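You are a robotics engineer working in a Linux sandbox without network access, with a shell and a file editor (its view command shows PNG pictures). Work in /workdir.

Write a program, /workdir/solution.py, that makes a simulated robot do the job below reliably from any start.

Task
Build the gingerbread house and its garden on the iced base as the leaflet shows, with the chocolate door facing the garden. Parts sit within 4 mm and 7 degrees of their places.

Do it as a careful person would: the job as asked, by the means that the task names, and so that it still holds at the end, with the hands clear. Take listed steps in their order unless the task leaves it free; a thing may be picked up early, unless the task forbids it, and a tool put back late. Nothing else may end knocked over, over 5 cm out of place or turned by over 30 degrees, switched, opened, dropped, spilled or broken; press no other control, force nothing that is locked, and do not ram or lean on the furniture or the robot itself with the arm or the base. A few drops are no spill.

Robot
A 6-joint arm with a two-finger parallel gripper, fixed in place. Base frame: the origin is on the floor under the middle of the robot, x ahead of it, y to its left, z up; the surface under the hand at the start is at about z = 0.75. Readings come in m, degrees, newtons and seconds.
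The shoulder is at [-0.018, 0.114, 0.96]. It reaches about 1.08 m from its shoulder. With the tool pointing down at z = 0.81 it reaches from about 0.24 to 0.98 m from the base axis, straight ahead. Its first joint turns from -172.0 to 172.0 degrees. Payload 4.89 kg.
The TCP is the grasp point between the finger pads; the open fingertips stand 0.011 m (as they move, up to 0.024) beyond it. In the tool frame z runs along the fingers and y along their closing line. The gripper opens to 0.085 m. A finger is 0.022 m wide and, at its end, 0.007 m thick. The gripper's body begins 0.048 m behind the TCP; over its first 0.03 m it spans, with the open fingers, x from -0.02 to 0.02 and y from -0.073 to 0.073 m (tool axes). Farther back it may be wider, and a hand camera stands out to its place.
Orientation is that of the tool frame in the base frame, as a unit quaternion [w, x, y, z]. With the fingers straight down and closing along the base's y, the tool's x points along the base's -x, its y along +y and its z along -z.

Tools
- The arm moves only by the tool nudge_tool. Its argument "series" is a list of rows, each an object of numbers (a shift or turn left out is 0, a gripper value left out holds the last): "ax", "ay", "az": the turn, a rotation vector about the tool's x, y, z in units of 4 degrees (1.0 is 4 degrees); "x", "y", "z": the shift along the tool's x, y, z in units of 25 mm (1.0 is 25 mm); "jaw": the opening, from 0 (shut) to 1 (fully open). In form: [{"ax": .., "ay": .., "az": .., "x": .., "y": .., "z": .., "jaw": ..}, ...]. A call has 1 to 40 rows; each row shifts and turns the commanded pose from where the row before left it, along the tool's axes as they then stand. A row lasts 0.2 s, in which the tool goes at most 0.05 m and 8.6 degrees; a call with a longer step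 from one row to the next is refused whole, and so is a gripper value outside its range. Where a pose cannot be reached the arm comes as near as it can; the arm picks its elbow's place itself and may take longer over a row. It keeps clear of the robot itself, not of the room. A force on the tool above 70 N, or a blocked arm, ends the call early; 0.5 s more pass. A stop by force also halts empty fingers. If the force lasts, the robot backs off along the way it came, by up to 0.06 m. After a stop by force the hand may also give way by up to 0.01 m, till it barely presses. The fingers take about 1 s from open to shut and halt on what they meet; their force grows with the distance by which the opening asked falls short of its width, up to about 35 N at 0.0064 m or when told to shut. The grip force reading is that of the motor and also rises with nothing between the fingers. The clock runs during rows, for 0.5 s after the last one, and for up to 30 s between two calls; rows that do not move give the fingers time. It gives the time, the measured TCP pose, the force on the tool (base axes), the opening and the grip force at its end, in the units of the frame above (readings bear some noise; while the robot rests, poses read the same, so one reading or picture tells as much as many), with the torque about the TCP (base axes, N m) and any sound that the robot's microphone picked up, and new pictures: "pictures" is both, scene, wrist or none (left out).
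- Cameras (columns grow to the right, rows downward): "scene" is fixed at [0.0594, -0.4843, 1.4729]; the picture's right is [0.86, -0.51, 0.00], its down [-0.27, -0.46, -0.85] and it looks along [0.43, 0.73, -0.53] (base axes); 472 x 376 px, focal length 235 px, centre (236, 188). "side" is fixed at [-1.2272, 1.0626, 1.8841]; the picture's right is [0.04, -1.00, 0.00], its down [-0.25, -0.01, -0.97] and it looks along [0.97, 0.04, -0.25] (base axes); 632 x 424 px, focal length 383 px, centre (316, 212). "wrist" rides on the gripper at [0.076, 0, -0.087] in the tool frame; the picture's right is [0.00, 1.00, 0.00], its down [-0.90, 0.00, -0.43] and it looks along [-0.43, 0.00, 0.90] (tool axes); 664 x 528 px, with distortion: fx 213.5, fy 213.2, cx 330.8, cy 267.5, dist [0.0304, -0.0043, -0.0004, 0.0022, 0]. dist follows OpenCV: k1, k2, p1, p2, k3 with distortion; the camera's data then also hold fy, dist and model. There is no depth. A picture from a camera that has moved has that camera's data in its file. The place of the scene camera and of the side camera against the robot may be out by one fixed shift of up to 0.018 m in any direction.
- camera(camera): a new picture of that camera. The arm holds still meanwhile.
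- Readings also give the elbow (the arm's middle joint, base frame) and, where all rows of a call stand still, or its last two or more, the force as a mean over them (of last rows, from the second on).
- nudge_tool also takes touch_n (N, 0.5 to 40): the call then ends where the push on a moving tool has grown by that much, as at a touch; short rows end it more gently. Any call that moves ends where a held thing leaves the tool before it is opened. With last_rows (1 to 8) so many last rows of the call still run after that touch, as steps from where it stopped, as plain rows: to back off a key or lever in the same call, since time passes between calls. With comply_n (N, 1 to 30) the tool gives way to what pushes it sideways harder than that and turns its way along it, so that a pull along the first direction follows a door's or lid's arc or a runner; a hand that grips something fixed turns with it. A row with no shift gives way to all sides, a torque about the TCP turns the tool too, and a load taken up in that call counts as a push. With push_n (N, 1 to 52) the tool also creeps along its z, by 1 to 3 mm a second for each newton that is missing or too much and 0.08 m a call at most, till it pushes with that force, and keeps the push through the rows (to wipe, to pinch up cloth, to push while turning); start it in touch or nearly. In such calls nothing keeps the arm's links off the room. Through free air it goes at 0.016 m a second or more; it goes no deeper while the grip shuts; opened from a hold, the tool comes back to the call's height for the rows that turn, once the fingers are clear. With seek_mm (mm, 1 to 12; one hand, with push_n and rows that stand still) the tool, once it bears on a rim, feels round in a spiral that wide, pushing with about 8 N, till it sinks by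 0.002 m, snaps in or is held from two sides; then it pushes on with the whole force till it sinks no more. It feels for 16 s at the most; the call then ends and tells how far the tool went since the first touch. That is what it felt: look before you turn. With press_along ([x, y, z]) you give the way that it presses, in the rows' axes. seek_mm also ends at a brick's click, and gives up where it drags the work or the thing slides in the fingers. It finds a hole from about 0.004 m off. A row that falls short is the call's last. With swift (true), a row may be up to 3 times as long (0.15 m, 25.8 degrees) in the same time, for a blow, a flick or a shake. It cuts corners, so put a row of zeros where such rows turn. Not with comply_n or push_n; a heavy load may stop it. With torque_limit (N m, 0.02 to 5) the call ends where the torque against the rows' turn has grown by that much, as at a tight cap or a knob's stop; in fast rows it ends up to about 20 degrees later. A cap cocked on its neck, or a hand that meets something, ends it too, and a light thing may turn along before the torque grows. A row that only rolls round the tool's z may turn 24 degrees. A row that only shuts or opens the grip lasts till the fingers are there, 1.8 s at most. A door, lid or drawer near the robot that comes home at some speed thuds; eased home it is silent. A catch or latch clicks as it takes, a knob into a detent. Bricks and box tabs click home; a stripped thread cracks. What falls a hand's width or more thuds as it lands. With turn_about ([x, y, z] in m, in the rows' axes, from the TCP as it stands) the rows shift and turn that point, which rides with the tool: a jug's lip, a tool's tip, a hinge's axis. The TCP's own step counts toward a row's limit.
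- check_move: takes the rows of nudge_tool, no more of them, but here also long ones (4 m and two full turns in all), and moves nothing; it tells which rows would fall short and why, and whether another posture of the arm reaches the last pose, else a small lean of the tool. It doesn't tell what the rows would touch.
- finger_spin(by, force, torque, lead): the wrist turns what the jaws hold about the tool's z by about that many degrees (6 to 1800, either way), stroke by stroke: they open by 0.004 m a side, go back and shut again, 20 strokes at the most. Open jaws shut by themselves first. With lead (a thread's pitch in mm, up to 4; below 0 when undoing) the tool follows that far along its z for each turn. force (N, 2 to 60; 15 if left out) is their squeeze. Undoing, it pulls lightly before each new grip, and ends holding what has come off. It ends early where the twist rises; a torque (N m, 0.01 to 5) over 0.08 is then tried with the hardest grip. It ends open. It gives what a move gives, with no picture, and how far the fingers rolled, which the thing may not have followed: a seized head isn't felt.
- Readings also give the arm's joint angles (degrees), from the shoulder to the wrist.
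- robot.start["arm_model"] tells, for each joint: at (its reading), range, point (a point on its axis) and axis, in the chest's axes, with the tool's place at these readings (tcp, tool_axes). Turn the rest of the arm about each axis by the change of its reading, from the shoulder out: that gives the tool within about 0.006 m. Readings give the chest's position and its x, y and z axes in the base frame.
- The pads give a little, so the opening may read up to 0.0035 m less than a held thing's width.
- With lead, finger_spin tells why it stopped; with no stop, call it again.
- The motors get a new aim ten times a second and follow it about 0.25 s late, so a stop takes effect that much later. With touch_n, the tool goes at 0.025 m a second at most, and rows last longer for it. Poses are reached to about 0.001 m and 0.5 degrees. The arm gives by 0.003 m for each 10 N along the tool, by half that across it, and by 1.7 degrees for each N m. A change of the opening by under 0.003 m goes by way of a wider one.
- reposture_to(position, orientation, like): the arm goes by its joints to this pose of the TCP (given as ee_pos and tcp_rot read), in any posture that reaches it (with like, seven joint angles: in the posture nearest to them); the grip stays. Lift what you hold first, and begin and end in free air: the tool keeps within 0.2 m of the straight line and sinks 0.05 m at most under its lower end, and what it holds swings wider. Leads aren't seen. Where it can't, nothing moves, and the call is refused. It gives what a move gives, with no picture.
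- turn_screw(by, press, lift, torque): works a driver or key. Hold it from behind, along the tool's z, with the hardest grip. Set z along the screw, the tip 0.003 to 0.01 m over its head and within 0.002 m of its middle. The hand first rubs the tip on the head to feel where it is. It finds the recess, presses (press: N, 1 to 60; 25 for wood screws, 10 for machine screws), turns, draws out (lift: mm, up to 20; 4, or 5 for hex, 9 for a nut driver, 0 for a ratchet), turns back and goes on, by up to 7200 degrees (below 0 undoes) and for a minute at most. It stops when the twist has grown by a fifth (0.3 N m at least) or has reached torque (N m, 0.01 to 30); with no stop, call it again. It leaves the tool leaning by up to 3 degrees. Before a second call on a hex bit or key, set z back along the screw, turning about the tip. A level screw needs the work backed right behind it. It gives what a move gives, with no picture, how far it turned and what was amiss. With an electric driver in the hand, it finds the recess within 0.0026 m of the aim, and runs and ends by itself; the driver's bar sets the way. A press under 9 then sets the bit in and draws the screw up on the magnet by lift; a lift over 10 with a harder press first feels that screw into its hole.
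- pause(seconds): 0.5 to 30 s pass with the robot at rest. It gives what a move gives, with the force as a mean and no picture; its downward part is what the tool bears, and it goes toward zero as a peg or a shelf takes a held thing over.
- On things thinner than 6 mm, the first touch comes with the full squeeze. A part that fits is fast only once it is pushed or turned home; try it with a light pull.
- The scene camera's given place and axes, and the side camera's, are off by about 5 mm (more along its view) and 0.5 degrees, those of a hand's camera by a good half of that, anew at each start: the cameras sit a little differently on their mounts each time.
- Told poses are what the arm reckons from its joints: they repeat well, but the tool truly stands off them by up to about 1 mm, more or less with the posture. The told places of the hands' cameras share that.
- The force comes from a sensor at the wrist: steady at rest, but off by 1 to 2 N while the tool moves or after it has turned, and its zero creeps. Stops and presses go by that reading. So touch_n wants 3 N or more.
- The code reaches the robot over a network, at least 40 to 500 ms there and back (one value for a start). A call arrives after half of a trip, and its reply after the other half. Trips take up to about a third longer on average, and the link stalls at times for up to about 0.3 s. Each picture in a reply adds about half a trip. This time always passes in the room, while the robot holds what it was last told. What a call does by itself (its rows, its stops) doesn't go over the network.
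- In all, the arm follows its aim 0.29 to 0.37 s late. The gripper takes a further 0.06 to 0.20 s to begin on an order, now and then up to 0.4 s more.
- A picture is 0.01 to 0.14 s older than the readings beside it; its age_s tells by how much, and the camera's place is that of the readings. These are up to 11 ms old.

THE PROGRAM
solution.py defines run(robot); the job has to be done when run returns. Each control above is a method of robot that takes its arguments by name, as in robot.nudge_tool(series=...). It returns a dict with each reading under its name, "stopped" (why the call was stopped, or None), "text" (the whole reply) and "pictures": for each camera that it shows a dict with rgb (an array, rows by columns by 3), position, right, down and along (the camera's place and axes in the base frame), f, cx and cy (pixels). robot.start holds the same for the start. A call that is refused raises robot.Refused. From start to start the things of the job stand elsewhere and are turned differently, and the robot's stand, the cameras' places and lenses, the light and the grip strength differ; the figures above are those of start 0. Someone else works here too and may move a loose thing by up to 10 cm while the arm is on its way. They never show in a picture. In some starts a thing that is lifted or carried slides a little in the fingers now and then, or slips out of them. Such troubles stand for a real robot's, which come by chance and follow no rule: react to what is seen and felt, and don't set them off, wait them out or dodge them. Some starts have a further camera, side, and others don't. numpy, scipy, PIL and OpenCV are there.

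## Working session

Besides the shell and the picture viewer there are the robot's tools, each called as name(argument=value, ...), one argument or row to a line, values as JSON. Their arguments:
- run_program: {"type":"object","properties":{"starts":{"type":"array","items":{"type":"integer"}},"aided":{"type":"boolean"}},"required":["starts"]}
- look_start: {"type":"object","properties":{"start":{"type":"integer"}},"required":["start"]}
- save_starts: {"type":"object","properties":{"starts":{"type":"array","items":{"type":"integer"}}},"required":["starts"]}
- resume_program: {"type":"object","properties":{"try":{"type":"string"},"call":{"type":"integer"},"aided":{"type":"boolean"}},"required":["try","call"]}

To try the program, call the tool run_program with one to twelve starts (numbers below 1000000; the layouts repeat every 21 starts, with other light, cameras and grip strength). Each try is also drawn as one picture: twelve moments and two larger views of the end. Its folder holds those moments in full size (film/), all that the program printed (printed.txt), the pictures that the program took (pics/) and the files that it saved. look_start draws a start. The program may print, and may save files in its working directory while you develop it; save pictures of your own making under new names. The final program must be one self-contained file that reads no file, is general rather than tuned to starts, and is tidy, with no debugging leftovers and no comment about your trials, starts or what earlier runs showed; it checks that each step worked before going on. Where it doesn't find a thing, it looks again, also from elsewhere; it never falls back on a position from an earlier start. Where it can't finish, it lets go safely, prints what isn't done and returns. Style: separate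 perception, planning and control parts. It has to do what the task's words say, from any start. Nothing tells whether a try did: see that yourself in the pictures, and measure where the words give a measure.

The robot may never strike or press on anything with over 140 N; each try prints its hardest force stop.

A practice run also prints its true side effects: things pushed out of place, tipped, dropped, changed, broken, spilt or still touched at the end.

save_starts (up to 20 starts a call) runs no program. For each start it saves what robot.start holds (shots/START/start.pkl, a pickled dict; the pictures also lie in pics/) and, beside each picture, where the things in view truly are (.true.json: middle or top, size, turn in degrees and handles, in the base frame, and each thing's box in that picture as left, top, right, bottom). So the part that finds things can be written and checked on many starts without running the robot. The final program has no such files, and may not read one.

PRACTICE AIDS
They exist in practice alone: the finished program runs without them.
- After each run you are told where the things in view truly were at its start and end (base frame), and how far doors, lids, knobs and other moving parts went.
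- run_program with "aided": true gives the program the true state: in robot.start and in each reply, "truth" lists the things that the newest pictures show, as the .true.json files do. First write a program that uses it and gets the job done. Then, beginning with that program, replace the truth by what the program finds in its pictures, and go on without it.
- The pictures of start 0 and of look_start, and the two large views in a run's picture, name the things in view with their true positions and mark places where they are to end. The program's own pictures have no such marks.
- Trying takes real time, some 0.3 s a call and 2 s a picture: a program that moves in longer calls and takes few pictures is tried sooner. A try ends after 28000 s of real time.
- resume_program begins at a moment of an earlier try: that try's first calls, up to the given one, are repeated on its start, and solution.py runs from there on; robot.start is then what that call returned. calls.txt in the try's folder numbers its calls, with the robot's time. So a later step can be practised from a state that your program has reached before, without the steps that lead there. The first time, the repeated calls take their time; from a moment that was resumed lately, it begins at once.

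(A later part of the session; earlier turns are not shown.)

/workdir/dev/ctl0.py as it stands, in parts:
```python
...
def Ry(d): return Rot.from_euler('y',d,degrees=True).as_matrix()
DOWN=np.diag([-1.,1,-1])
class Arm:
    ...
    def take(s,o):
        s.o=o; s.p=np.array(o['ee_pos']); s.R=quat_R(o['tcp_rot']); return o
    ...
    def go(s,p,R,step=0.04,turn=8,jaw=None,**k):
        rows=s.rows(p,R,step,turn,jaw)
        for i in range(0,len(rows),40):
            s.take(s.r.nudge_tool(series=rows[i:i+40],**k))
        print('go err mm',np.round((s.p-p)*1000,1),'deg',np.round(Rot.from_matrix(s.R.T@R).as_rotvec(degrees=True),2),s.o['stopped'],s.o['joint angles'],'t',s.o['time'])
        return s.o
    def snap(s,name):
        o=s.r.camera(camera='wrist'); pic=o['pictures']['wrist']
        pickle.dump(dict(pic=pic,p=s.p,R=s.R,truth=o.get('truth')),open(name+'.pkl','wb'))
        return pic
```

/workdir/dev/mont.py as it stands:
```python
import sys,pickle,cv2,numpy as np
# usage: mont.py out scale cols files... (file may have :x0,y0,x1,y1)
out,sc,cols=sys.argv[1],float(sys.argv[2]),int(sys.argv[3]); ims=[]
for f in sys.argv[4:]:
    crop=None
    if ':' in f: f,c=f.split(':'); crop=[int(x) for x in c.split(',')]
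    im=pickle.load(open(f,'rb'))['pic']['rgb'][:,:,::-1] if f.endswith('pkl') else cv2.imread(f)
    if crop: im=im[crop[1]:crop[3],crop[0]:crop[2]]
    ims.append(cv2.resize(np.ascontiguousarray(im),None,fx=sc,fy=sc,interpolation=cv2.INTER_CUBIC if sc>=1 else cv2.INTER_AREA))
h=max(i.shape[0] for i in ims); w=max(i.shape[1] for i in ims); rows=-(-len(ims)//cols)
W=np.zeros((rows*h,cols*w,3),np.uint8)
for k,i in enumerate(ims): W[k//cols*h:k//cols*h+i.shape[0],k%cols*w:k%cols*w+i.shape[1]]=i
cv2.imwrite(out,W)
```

View /tmp/a.png

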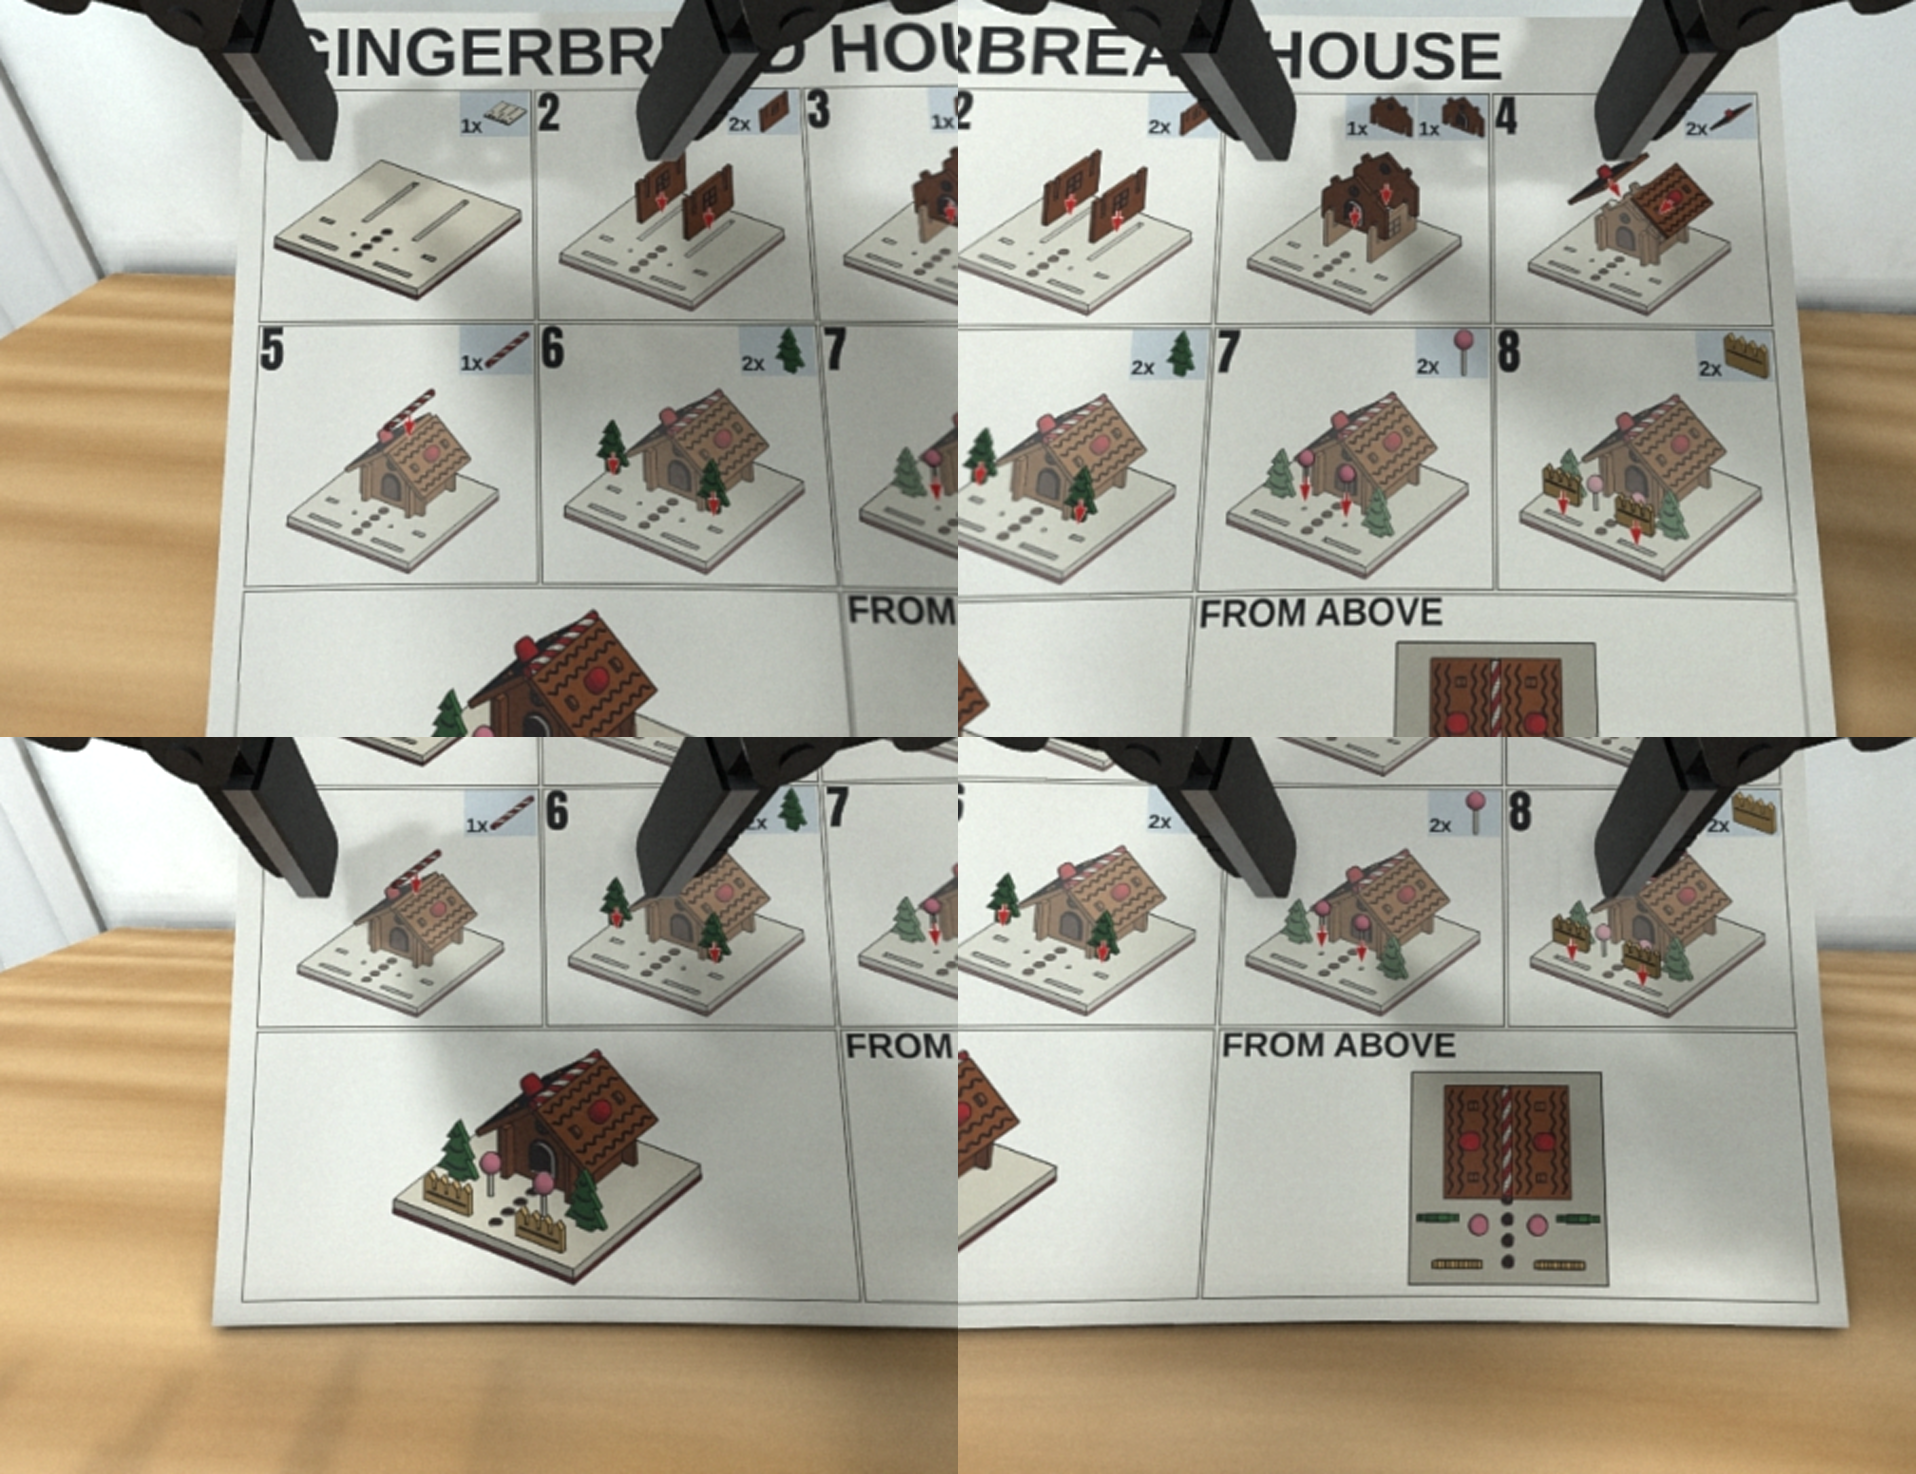

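View /tmp/b.png

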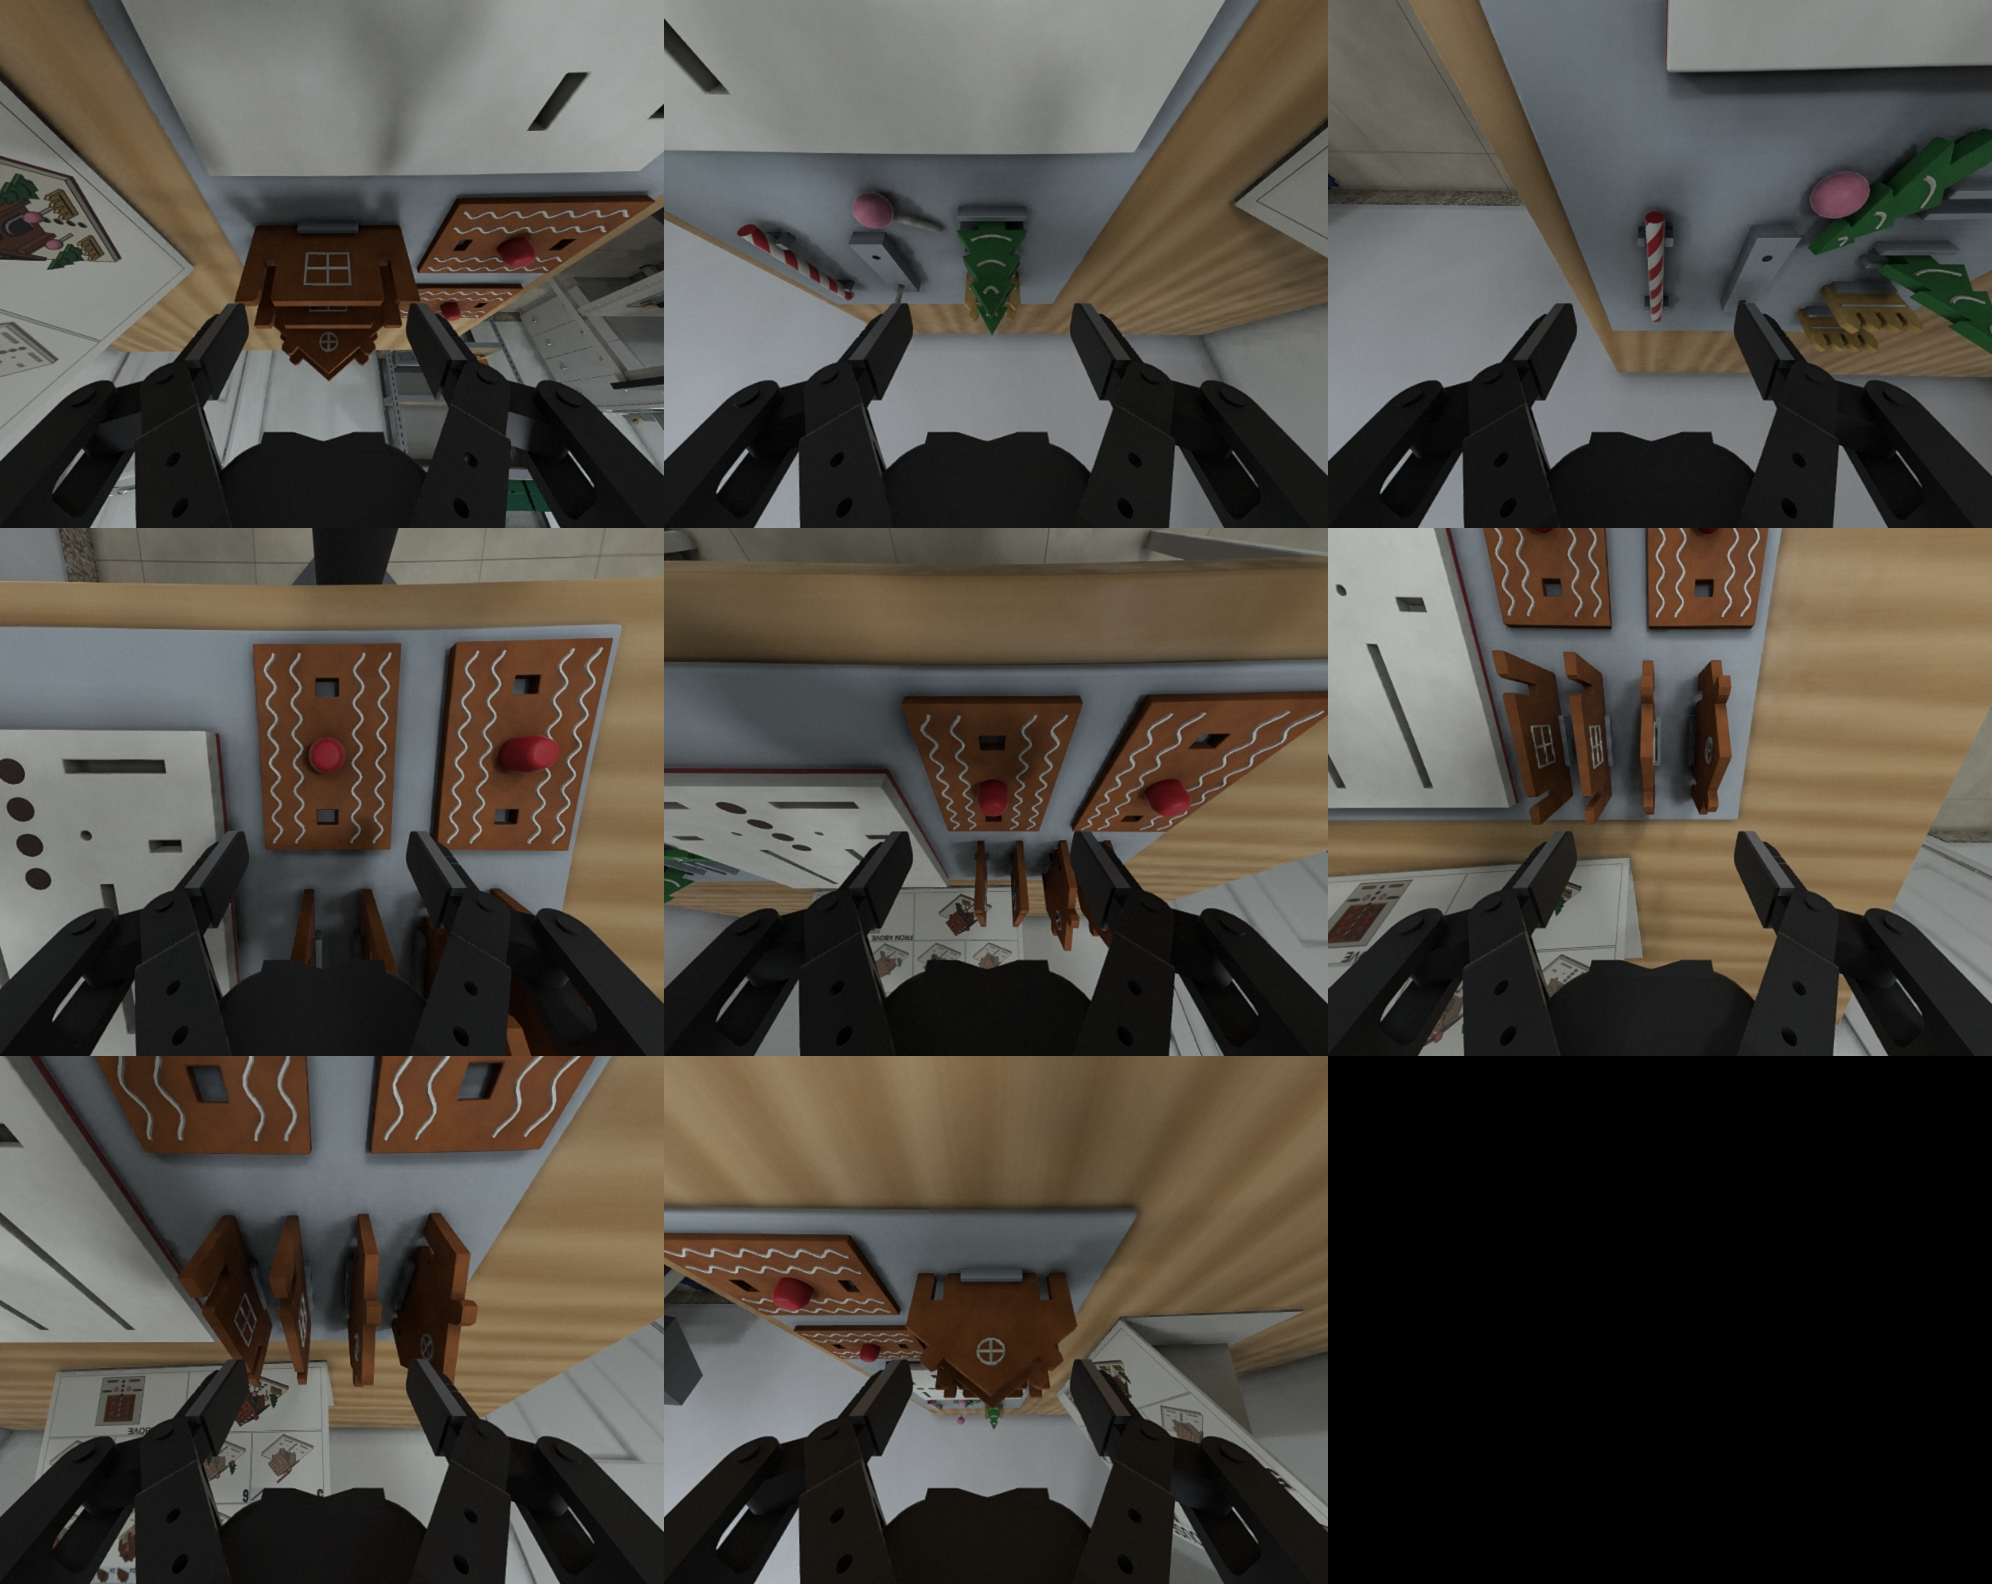

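View /workdir/runs/004_start0/film.png

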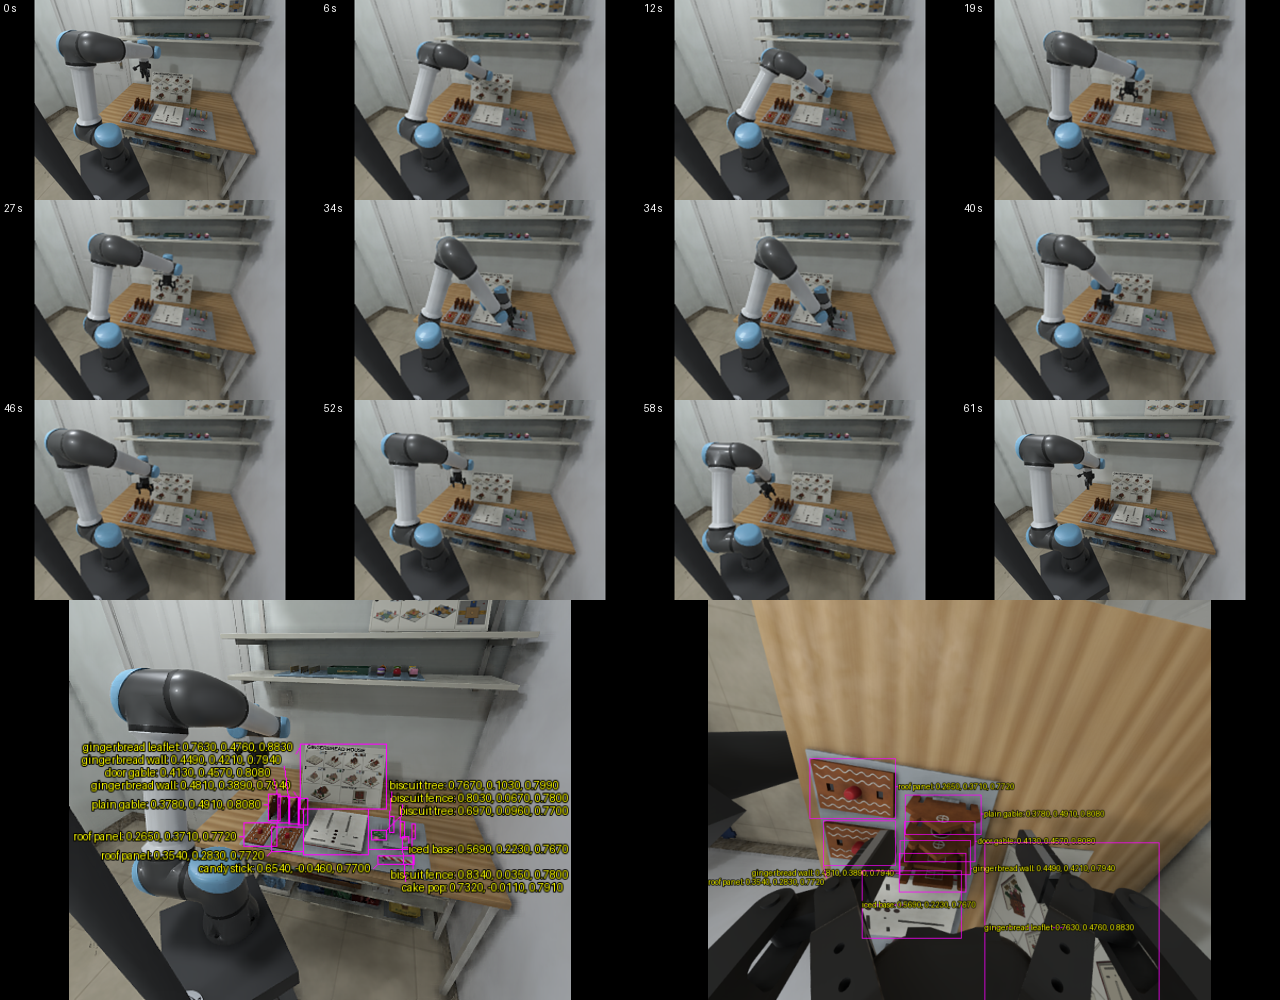

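```bash
cd /workdir; python3 - <<'E'
import pickle
d=pickle.load(open('runs/003_start0/top.pkl','rb'))
t=d['truth']
print(type(t))
for x in (t if isinstance(t,list) else t.items()): print(x)
print({k:v for k,v in d['pic'].items() if k!='rgb'})
E
```

```text
<class 'list'>
{'name': 'gingerbread wall', 'centre': [0.481, 0.389, 0.794], 'size': [0.125, 0.008, 0.073], 'yaw': -135.0, 'tilt': 0, 'foot_top_z': [0.758, 0.831]}
{'name': 'door gable', 'centre': [0.413, 0.457, 0.808], 'size': [0.125, 0.011, 0.101], 'yaw': -135.0, 'tilt': 0, 'foot_top_z': [0.758, 0.859]}
{'name': 'roof panel', 'centre': [0.354, 0.283, 0.772], 'size': [0.092, 0.136, 0.028], 'yaw': 135.0, 'tilt': 0, 'foot_top_z': [0.758, 0.786]}
{'name': 'biscuit tree', 'centre': [0.735, 0.134, 0.799], 'size': [0.052, 0.008, 0.082], 'yaw': -135.0, 'tilt': 0, 'foot_top_z': [0.758, 0.84]}
{'name': 'biscuit fence', 'centre': [0.803, 0.067, 0.78], 'size': [0.06, 0.008, 0.045], 'yaw': -135.0, 'tilt': 0, 'foot_top_z': [0.758, 0.803]}
{'name': 'cake pop', 'centre': [0.686, 0.091, 0.766], 'size': [0.024, 0.024, 0.062], 'yaw': -84.0, 'tilt': 79, 'foot_top_z': [0.749, 0.784]}
{'name': 'gingerbread wall', 'centre': [0.449, 0.421, 0.794], 'size': [0.125, 0.008, 0.073], 'yaw': -135.0, 'tilt': 0, 'foot_top_z': [0.758, 0.831]}
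{'name': 'plain gable', 'centre': [0.378, 0.491, 0.808], 'size': [0.125, 0.008, 0.101], 'yaw': -135.0, 'tilt': 0, 'foot_top_z': [0.758, 0.859]}
{'name': 'roof panel', 'centre': [0.265, 0.371, 0.772], 'size': [0.092, 0.136, 0.028], 'yaw': 135.0, 'tilt': 0, 'foot_top_z': [0.758, 0.786]}
{'name': 'biscuit tree', 'centre': [0.767, 0.103, 0.799], 'size': [0.052, 0.008, 0.082], 'yaw': -135.0, 'tilt': 0, 'foot_top_z': [0.758, 0.84]}
{'name': 'biscuit fence', 'centre': [0.834, 0.035, 0.78], 'size': [0.06, 0.008, 0.045], 'yaw': -135.0, 'tilt': 0, 'foot_top_z': [0.758, 0.803]}
{'name': 'cake pop', 'centre': [0.732, -0.011, 0.791], 'size': [0.024, 0.024, 0.062], 'yaw': 135.0, 'tilt': 0, 'foot_top_z': [0.76, 0.822]}
{'name': 'candy stick', 'centre': [0.654, -0.046, 0.77], 'size': [0.012, 0.012, 0.13], 'yaw': 45.0, 'tilt': 90, 'foot_top_z': [0.764, 0.776]}
{'name': 'iced base', 'centre': [0.569, 0.223, 0.767], 'size': [0.24, 0.25, 0.018], 'yaw': -45.0, 'tilt': 0, 'foot_top_z': [0.758, 0.776]}
{'name': 'grey pastry board', 'centre': [0.555, 0.209, 0.761], 'size': [0.76, 0.34, 0.022], 'yaw': -45.0, 'tilt': 0, 'foot_top_z': [0.75, 0.772]}
{'name': 'gingerbread leaflet', 'centre': [0.763, 0.476, 0.883], 'size': [0.42, 0.193, 0.265], 'yaw': -41.0, 'tilt': 0, 'foot_top_z': [0.75, 1.015]}
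{'position': array([0.497 , 0.1508, 1.1203]), 'right': array([-0.7055,  0.7088, -0.0026]), 'down': array([0.6976, 0.695 , 0.1742]), 'along': array([ 0.1252,  0.1211, -0.9847]), 'f': 213.5, 'cx': 330.8, 'cy': 267.5, 'fy': 213.2, 'dist': array([ 0.0304, -0.0043, -0.0004,  0.0022,  0.    ]), 'model': 'radial', 'age_s': 0.055}
```

```bash
cd /workdir; cat > dev/cam0.py <<'E'
import numpy as np, cv2, pickle
from scipy.spatial.transform import Rotation as Rot
def Rz(d): return Rot.from_euler('z',d,degrees=True).as_matrix()
class Cam:
    def __init__(s,pic,corr=np.zeros(6)):
        s.pic=pic; R=np.array([pic['right'],pic['down'],pic['along']]).T
        u,_,v=np.linalg.svd(R); R=u@v
        s.R=R@Rot.from_rotvec(corr[3:]).as_matrix(); s.p=np.array(pic['position'])+R@corr[:3]
        s.K=np.array([[pic['f'],0,pic['cx']],[0,pic.get('fy',pic['f']),pic['cy']],[0,0,1]]); s.d=np.array(pic.get('dist',np.zeros(5)))
    def proj(s,P):
        Q=(P-s.p)@s.R; x=Q[...,0]/Q[...,2]; y=Q[...,1]/Q[...,2]; r=x*x+y*y; k1,k2,p1,p2,k3=s.d
        g=1+k1*r+k2*r*r+k3*r**3
        return np.stack([s.K[0,0]*(x*g+2*p1*x*y+p2*(r+2*x*x))+s.K[0,2],s.K[1,1]*(y*g+p1*(r+2*y*y)+2*p2*x*y)+s.K[1,2]],-1)
def ortho(cam,o,ex,ey,xr,yr,res,gain=1.5,grid=0.01):
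    xs=np.arange(xr[0],xr[1],res); ys=np.arange(yr[1],yr[0],-res); X,Y=np.meshgrid(xs,ys)
    uv=cam.proj(o+X[...,None]*ex+Y[...,None]*ey).astype(np.float32)
    im=cv2.remap(np.ascontiguousarray(cam.pic['rgb'][:,:,::-1]),uv[...,0],uv[...,1],cv2.INTER_CUBIC)
    im=np.clip(im*float(gain),0,255).astype(np.uint8)
    if grid:
        ov=im.copy()
        for g in np.arange(np.ceil(xr[0]/grid),xr[1]/grid):
            c=int(round((g*grid-xr[0])/res)); cv2.line(ov,(c,0),(c,im.shape[0]),(255,255,0),1); cv2.putText(im,'%d'%round(g*grid*1000),(c-8,10),0,0.33,(0,255,255),1);cv2.putText(ov,'%d'%round(g*grid*1000),(c-8,10),0,0.33,(0,255,255),1)
        for g in np.arange(np.ceil(yr[0]/grid),yr[1]/grid):
            c=int(round((yr[1]-g*grid)/res)); cv2.line(ov,(0,c),(im.shape[1],c),(255,255,0),1); cv2.putText(im,'%d'%round(g*grid*1000),(0,c+4),0,0.33,(0,255,255),1);cv2.putText(ov,'%d'%round(g*grid*1000),(0,c+4),0,0.33,(0,255,255),1)
        im=cv2.addWeighted(im,0.7,ov,0.3,0)
    return im
def load(f): return pickle.load(open(f,'rb'))['pic']
E
cd dev; python3 - <<'E'
from cam0 import *
B=Rz(-45); c=np.array([0.5692,0.2227,0.776])
cv2.imwrite('/tmp/a.png',ortho(Cam(load('../runs/003_start0/base.pkl')),c,B[:,0],B[:,1],(-.135,.135),(-.135,.135),0.00025))
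E
```

```text
(no output)
```

View /tmp/a.png

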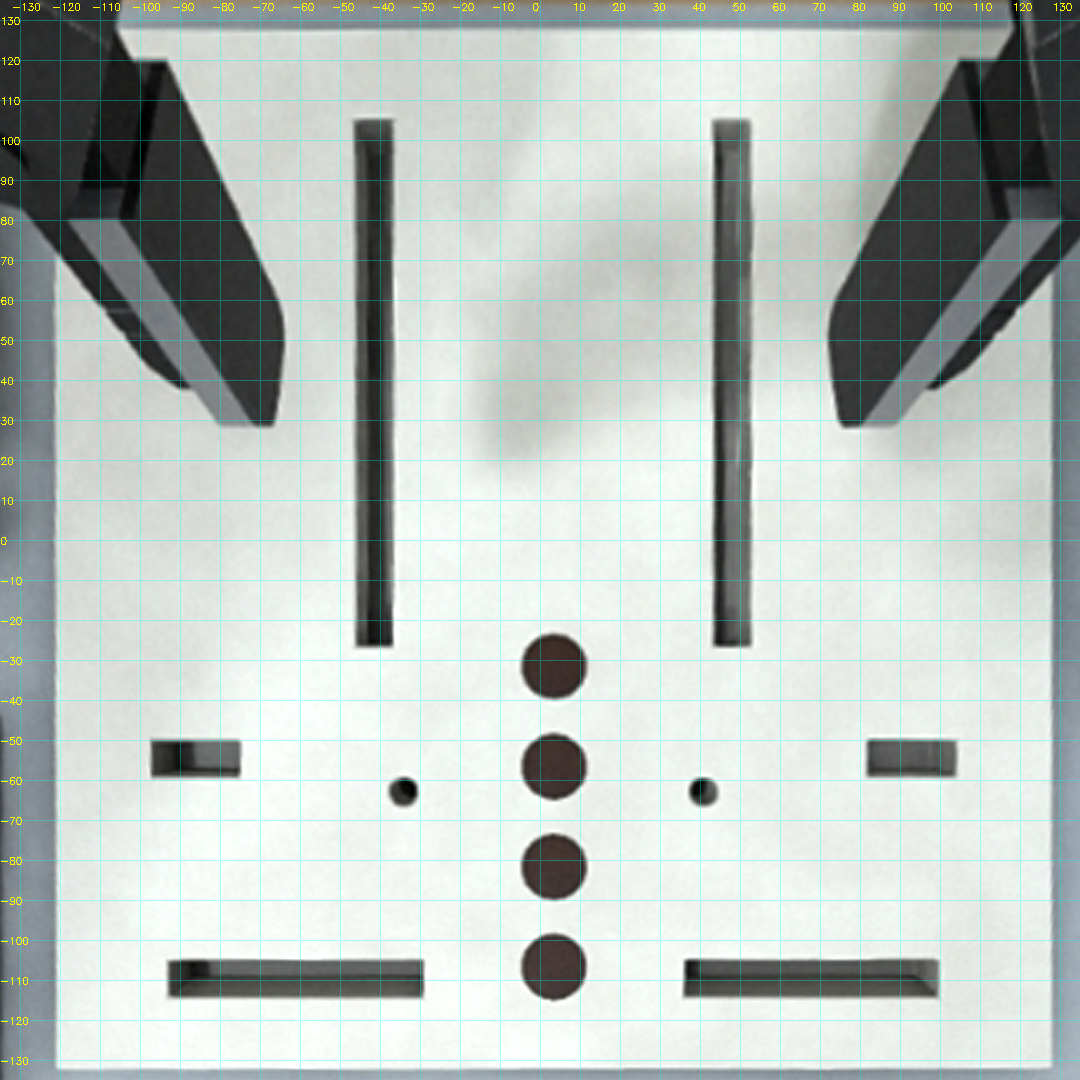

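```bash
cd /workdir; cat dev/ctl0.py > solution.py; cat >> solution.py <<'E'
def run(robot):
    a=Arm(robot)
    B=Rz(-45); c=np.array([0.569,0.223,0])
    R=B@Rz(90)@DOWN
    p=c+B@np.array([0,0,0.9])
    a.go(p,R)
    def show(tag):
        print(tag,np.round(R.T@(a.p-p)*1000,1),np.round(Rot.from_matrix(R.T@a.R).as_rotvec(degrees=True),2),a.o['tcp_rot'],a.o['wrist_force'],a.o['time'])
    def n(tag,rows,**k):
        a.take(robot.nudge_tool(series=rows,**k)); show(tag)
    for i in range(3): n('zero',[{'x':0}])
    for i in range(2): a.take(robot.pause(seconds=1)); show('pause')
    for i in range(8): n('y+.2',[{'y':0.2/25}])
    for i in range(8): n('y-.2',[{'y':-0.2/25}])
    for i in range(3):
        n('z+20',[{'z':0.2}]*4); n('zero',[{'x':0}]);n('z-20',[{'z':-0.2}]*4);n('zero',[{'x':0}])
    for i in range(2):
        n('x+20',[{'x':0.2}]*4+[{'x':0}]*3); n('x-20',[{'x':-0.2}]*4+[{'x':0}]*3)
    for i in range(5): n('ax.1',[{'ax':0.1/4}])
    for i in range(5): n('ax-.1',[{'ax':-0.1/4}])
    for i in range(8): n('z+2',[{'z':0.08}],touch_n=5)
    n('z-16',[{'z':-0.64}])
    def view(name,cam,yaw,pitch):
        R=B@Rz(yaw)@Ry(-(pitch-25.5))@DOWN
        p=c+B@np.array(cam)-R@np.array([0.076,0,-0.087])
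        a.go(p,R); a.snap(name)
    view('c0',(0,-0.0,0.99),90,15)
    view('c1',(0.0,0.0,0.99),0,15)
    view('c2',(0.0,0.0,0.99),-70,15)
    view('c3',(0.0,-0.05,1.05),45,25)
    view('c4',(0.0,0.0,0.99),180,15)
    view('c5',(0.0,-0.05,0.93),135,25)
    view('c6',(0.0,-0.12,0.97),90,45)
    view('c7',(0.0,-0.0,0.93),90,0)
    for j in (0.6,0.4,0.3,0.2,0.1,0.0):
        a.take(robot.nudge_tool(series=[{'jaw':j}])); print(j,a.o['width'],a.o['gripper_force'],a.o['time']); a.snap('j%d'%(j*10))
E
```

```text
(no output)
```

run_program(
  starts=[0],
)

```text
start 0: the program ran to its end; ended at 116 s after 85 calls; force stops 0; side effects: none; picture: runs/005_start0/film.png
truly, at the start (base frame, m): gingerbread wall middle [0.481, 0.389, 0.794], turned -135.0 degrees; door gable middle [0.413, 0.457, 0.808], turned -135.0 degrees; roof panel middle [0.354, 0.283, 0.772], turned 135.0 degrees; biscuit tree middle [0.735, 0.134, 0.799], turned -135.0 degrees; biscuit fence middle [0.803, 0.067, 0.78], turned -135.0 degrees; cake pop middle [0.686, 0.091, 0.766], turned -84.0 degrees; gingerbread wall middle [0.449, 0.421, 0.794], turned -135.0 degrees; plain gable middle [0.378, 0.491, 0.808], turned -135.0 degrees; roof panel middle [0.265, 0.371, 0.772], turned 135.0 degrees; biscuit tree middle [0.767, 0.103, 0.799], turned -135.0 degrees; biscuit fence middle [0.834, 0.035, 0.78], turned -135.0 degrees; cake pop middle [0.732, -0.011, 0.791], turned 135.0 degrees; candy stick middle [0.654, -0.046, 0.77], turned 45.0 degrees; iced base middle [0.569, 0.223, 0.767], turned -45.0 degrees; gingerbread leaflet middle [0.763, 0.476, 0.883], turned -41.0 degrees; grey pastry board middle [0.555, 0.209, 0.761], turned -45.0 degrees
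truly, at the end (base frame, m): gingerbread wall middle [0.481, 0.389, 0.794], turned -135.0 degrees; door gable middle [0.413, 0.457, 0.808], turned -135.0 degrees; roof panel middle [0.354, 0.283, 0.772], turned 135.0 degrees; biscuit tree middle [0.735, 0.134, 0.799], turned -135.0 degrees; biscuit fence middle [0.803, 0.067, 0.78], turned -135.0 degrees; cake pop middle [0.686, 0.091, 0.766], turned -84.0 degrees; gingerbread wall middle [0.449, 0.421, 0.794], turned -135.0 degrees; plain gable middle [0.378, 0.491, 0.808], turned -135.0 degrees; roof panel middle [0.265, 0.371, 0.772], turned 135.0 degrees; biscuit tree middle [0.767, 0.103, 0.799], turned -135.0 degrees; biscuit fence middle [0.834, 0.035, 0.78], turned -135.0 degrees; cake pop middle [0.732, -0.011, 0.791], turned 135.0 degrees; candy stick middle [0.654, -0.046, 0.77], turned 45.0 degrees; iced base middle [0.569, 0.223, 0.767], turned -45.0 degrees; grey pastry board middle [0.555, 0.209, 0.761], turned -45.0 degrees; gingerbread leaflet middle [0.763, 0.476, 0.883], turned -41.0 degrees
] [-0.6, -0.8, 1.1] 57.5
ax.1 [ 0.2  0.4 -0.2] [0.   0.   0.33] [0.0, -0.38, 0.925, 0.0] [-0.6, -0.8, 0.8] 58.6
ax.1 [ 0.3  0.4 -0.2] [ 0.56 -0.14  0.33] [0.003, -0.38, 0.925, -0.004] [-0.7, -0.4, 1.0] 59.7
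ax.1 [ 0.2  0.5 -0.2] [ 0.56 -0.14  0.33] [0.003, -0.38, 0.925, -0.004] [-0.7, -0.2, 0.9] 60.9
ax-.1 [ 0.2  0.5 -0.2] [ 0.56 -0.14  0.33] [0.003, -0.38, 0.925, -0.004] [-0.5, -0.5, 1.1] 62.0
ax-.1 [ 0.2  0.5 -0.2] [ 0.56 -0.14  0.33] [0.003, -0.38, 0.925, -0.004] [-0.4, -0.6, 1.2] 63.2
ax-.1 [ 0.2  0.5 -0.2] [ 0.56 -0.14  0.33] [0.003, -0.38, 0.925, -0.004] [-0.5, -0.2, 1.2] 64.4
ax-.1 [ 0.1  0.4 -0.2] [0.   0.   0.33] [0.0, -0.38, 0.925, 0.0] [-0.8, -0.7, 0.9] 65.5
ax-.1 [ 0.2  0.4 -0.2] [0.   0.   0.33] [0.0, -0.38, 0.925, 0.0] [-0.5, -0.7, 0.9] 66.7
z+2 [0.1 0.3 1.7] [0.   0.   0.33] [0.0, -0.38, 0.925, 0.0] [0.2, 0.2, 0.1] 67.8
z+2 [0.3 0.4 3.7] [0.   0.   0.33] [0.0, -0.38, 0.925, 0.0] [0.0, -0.1, -0.3] 69.0
z+2 [-0.   0.3  5.7] [0.   0.   0.33] [0.0, -0.38, 0.925, 0.0] [0.0, 0.2, 0.3] 70.2
z+2 [-0.1  0.1  7.6] [0.   0.   0.33] [0.0, -0.38, 0.925, 0.0] [0.0, -0.2, 0.1] 71.3
z+2 [0.1 0.2 9.8] [0.   0.   0.33] [0.0, -0.38, 0.925, 0.0] [0.0, 0.2, 0.0] 72.4
z+2 [ 0.4  0.2 11.9] [0.   0.   0.33] [0.0, -0.38, 0.925, 0.0] [-0.3, 0.2, 0.0] 73.6
z+2 [-0.1  0.4 13.9] [0.   0.   0.33] [0.0, -0.38, 0.925, 0.0] [-0.1, -0.2, -0.1] 74.8
z+2 [ 0.1  0.4 15.9] [0.   0.   0.33] [0.0, -0.38, 0.925, 0.0] [0.2, -0.2, -0.2] 76.0
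z-16 [0.2 0.4 0.1] [0.   0.   0.33] [0.0, -0.38, 0.925, 0.0] [0.2, 0.1, -1.0] 77.1
go err mm [-0.3 -0.6  0.7] deg [-0.   -0.05  0.25] None [15.1, 27.7, 0.0, 91.5, 110.0, 95.2, -29.7] t 78.4
go err mm [ 0.4 -0.3  0.1] deg [0.04 0.16 0.27] None [1.6, 21.8, 0.0, 101.2, 115.9, 82.4, 45.9] t 82.3
go err mm [ 0.4  1.1 -0. ] deg [-0.08 -0.04 -0.12] None [-0.4, 9.6, 0.0, 121.6, 135.5, 80.5, 115.0] t 85.5
go err mm [-0.9  0.3 -0.4] deg [-0.    0.16 -0.  ] None [5.5, 15.0, 0.0, 100.0, 114.6, 90.0, 5.6] t 89.9
go err mm [ 0.5 -0.6  0.4] deg [-0.01  0.32  0.16] None [19.2, 14.7, 0.0, 114.8, 134.0, 99.1, -116.3] t 94.8
go err mm [-0.2 -0.7  0.2] deg [ 0.   -0.15 -0.16] None [15.0, 20.0, 0.0, 114.4, 134.3, 90.7, -74.8] t 97.5
go err mm [-0.2  0.4  0. ] deg [ 0.06  0.22 -0.  ] None [2.4, 7.8, 0.0, 124.7, 147.2, 76.8, -40.9] t 100.4
go err mm [-0.3 -0.2  0.2] deg [-0.11 -0.18 -0.05] None [16.5, 37.0, 0.0, 87.7, 101.9, 102.0, -25.9] t 103.0
0.6 0.0512 0.1 105.5
0.4 0.0344 0.1 107.5
0.3 0.0252 0.1 109.5
0.2 0.0172 0.1 111.3
0.1 0.0088 0.2 113.2
0.0 0.0 28.2 115.0
```

```bash
cd /workdir; head -42 runs/005_start0/printed.txt | cut -c1-110; r=runs/005_start0; python3 dev/mont.py /tmp/a.png 0.6 5 $r/c?.pkl $r/j?.pkl
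```

```text
go err mm [-0.4 -0.2  0. ] deg [ 0.11  0.04 -0.23] None [9.7, 16.2, 0.0, 108.9, 125.1, 89.9, -35.2] t 2.5
zero [ 0.4  0.5 -0.1] [0.   0.   0.33] [0.0, -0.38, 0.925, 0.0] [-0.9, -0.1, 0.8] 3.6
zero [ 0.4  0.5 -0.1] [0.   0.   0.33] [0.0, -0.38, 0.925, 0.0] [-0.9, -0.1, 0.7] 4.8
zero [ 0.4  0.5 -0.1] [0.   0.   0.33] [0.0, -0.38, 0.925, 0.0] [-0.8, -0.2, 0.8] 6.0
pause [ 0.4  0.5 -0.1] [0.   0.   0.33] [0.0, -0.38, 0.925, 0.0] [-0.7, -0.1, 0.8] 7.8
pause [ 0.4  0.5 -0.1] [0.   0.   0.33] [0.0, -0.38, 0.925, 0.0] [-0.7, -0.2, 0.8] 9.6
y+.2 [ 0.4  0.5 -0.1] [0.   0.   0.33] [0.0, -0.38, 0.925, 0.0] [-0.6, -0.1, 0.6] 10.7
y+.2 [ 0.4  0.5 -0.1] [0.   0.   0.33] [0.0, -0.38, 0.925, 0.0] [-0.7, -0.2, 0.7] 11.9
y+.2 [ 0.4  0.5 -0.1] [0.   0.   0.33] [0.0, -0.38, 0.925, 0.0] [-0.6, -0.1, 0.8] 13.1
y+.2 [ 0.4  0.5 -0.1] [0.   0.   0.33] [0.0, -0.38, 0.925, 0.0] [-0.8, -0.2, 0.7] 14.2
y+.2 [ 0.4  0.5 -0.1] [0.   0.   0.33] [0.0, -0.38, 0.925, 0.0] [-0.8, 0.0, 0.9] 15.4
y+.2 [ 0.6  1.4 -0.2] [0.   0.   0.33] [0.0, -0.38, 0.925, 0.0] [-0.8, -0.4, 0.8] 16.5
y+.2 [ 0.5  1.3 -0.2] [0.   0.   0.33] [0.0, -0.38, 0.925, 0.0] [-0.8, -0.6, 0.8] 17.7
y+.2 [ 0.5  1.3 -0.2] [0.   0.   0.33] [0.0, -0.38, 0.925, 0.0] [-0.5, -0.6, 0.8] 18.9
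y-.2 [ 0.5  1.3 -0.2] [0.   0.   0.33] [0.0, -0.38, 0.925, 0.0] [-0.6, -0.6, 0.7] 20.0
y-.2 [ 0.5  1.3 -0.2] [0.   0.   0.33] [0.0, -0.38, 0.925, 0.0] [-0.6, -0.5, 0.7] 21.2
y-.2 [ 0.5  1.3 -0.2] [0.   0.   0.33] [0.0, -0.38, 0.925, 0.0] [-0.7, -0.4, 0.7] 22.3
y-.2 [ 0.1  0.5 -0.1] [0.   0.   0.33] [0.0, -0.38, 0.925, 0.0] [-0.7, -0.4, 0.4] 23.5
y-.2 [ 0.1  0.5 -0.1] [0.   0.   0.33] [0.0, -0.38, 0.925, 0.0] [-0.6, -0.6, 0.6] 24.6
y-.2 [ 0.1  0.5 -0.1] [0.   0.   0.33] [0.0, -0.38, 0.925, 0.0] [-0.6, -0.5, 0.6] 25.8
y-.2 [ 0.1  0.5 -0.1] [0.   0.   0.33] [0.0, -0.38, 0.925, 0.0] [-0.8, -0.7, 0.2] 26.9
y-.2 [ 0.1  0.5 -0.1] [0.   0.   0.33] [0.0, -0.38, 0.925, 0.0] [-0.7, -0.6, 0.5] 28.1
z+20 [-0.1  0.4 20.3] [0.   0.   0.33] [0.0, -0.38, 0.925, 0.0] [-0.8, -0.4, 1.1] 29.8
zero [-0.1  0.4 20.1] [0.   0.   0.33] [0.0, -0.38, 0.925, 0.0] [-0.6, -0.5, 0.7] 31.0
z-20 [-0.3 -0.6 -0.6] [0.   0.   0.33] [0.0, -0.38, 0.925, 0.0] [-0.8, -0.6, 0.3] 32.7
zero [-0.2 -0.5 -0.6] [0.   0.   0.33] [0.0, -0.38, 0.925, 0.0] [-0.7, -0.5, 0.1] 33.9
z+20 [-0.1 -0.3 19.5] [0.   0.   0.33] [0.0, -0.38, 0.925, 0.0] [-0.7, -0.4, 1.0] 35.6
zero [-0.1 -0.3 19.3] [0.   0.   0.33] [0.0, -0.38, 0.925, 0.0] [-0.6, -0.5, 0.8] 36.8
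z-20 [0.3 0.1 0. ] [0.   0.   0.33] [0.0, -0.38, 0.925, 0.0] [-0.5, -0.4, 0.2] 38.5
zero [0.4 0.1 0. ] [0.   0.   0.33] [0.0, -0.38, 0.925, 0.0] [-0.6, -0.4, 0.2] 39.7
z+20 [-0.  -0.1 19.9] [0.   0.   0.33] [0.0, -0.38, 0.925, 0.0] [-0.8, -0.2, 0.7] 41.5
zero [-0.  -0.1 19.8] [0.   0.   0.33] [0.0, -0.38, 0.925, 0.0] [-0.6, -0.3, 0.5] 42.6
z-20 [ 0.3  0.1 -0.5] [0.   0.   0.33] [0.0, -0.38, 0.925, 0.0] [-0.8, -0.6, 0.6] 44.4
zero [ 0.3  0.1 -0.5] [0.   0.   0.33] [0.0, -0.38, 0.925, 0.0] [-0.6, -0.5, 0.7] 45.5
x+20 [20.2 -0.5 -0.5] [0.   0.   0.33] [0.0, -0.38, 0.925, 0.0] [-0.4, -0.2, 0.9] 47.9
x-20 [ 0.   0.  -0.2] [0.   0.   0.33] [0.0, -0.38, 0.925, 0.0] [-0.7, -0.6, 0.3] 50.3
x+20 [20.2  0.1 -0.2] [0.   0.   0.33] [0.0, -0.38, 0.925, 0.0] [-0.7, -0.4, 0.8] 52.8
x-20 [ 0.2  0.4 -0.2] [0.   0.   0.33] [0.0, -0.38, 0.925, 0.0] [-0.6, -0.9, 0.9] 55.1
ax.1 [ 0.2  0.4 -0.2] [0.   0.   0.33] [0.0, -0.38, 0.925, 0.0] [-0.9, -0.5, 0.7] 56.3
ax.1 [ 0.2  0.4 -0.2] [0.   0.   0.33] [0.0, -0.38, 0.925, 0.0] [-0.6, -0.8, 1.1] 57.5
ax.1 [ 0.2  0.4 -0.2] [0.   0.   0.33] [0.0, -0.38, 0.925, 0.0] [-0.6, -0.8, 0.8] 58.6
ax.1 [ 0.3  0.4 -0.2] [ 0.56 -0.14  0.33] [0.003, -0.38, 0.925, -0.004] [-0.7, -0.4, 1.0] 59.7
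```

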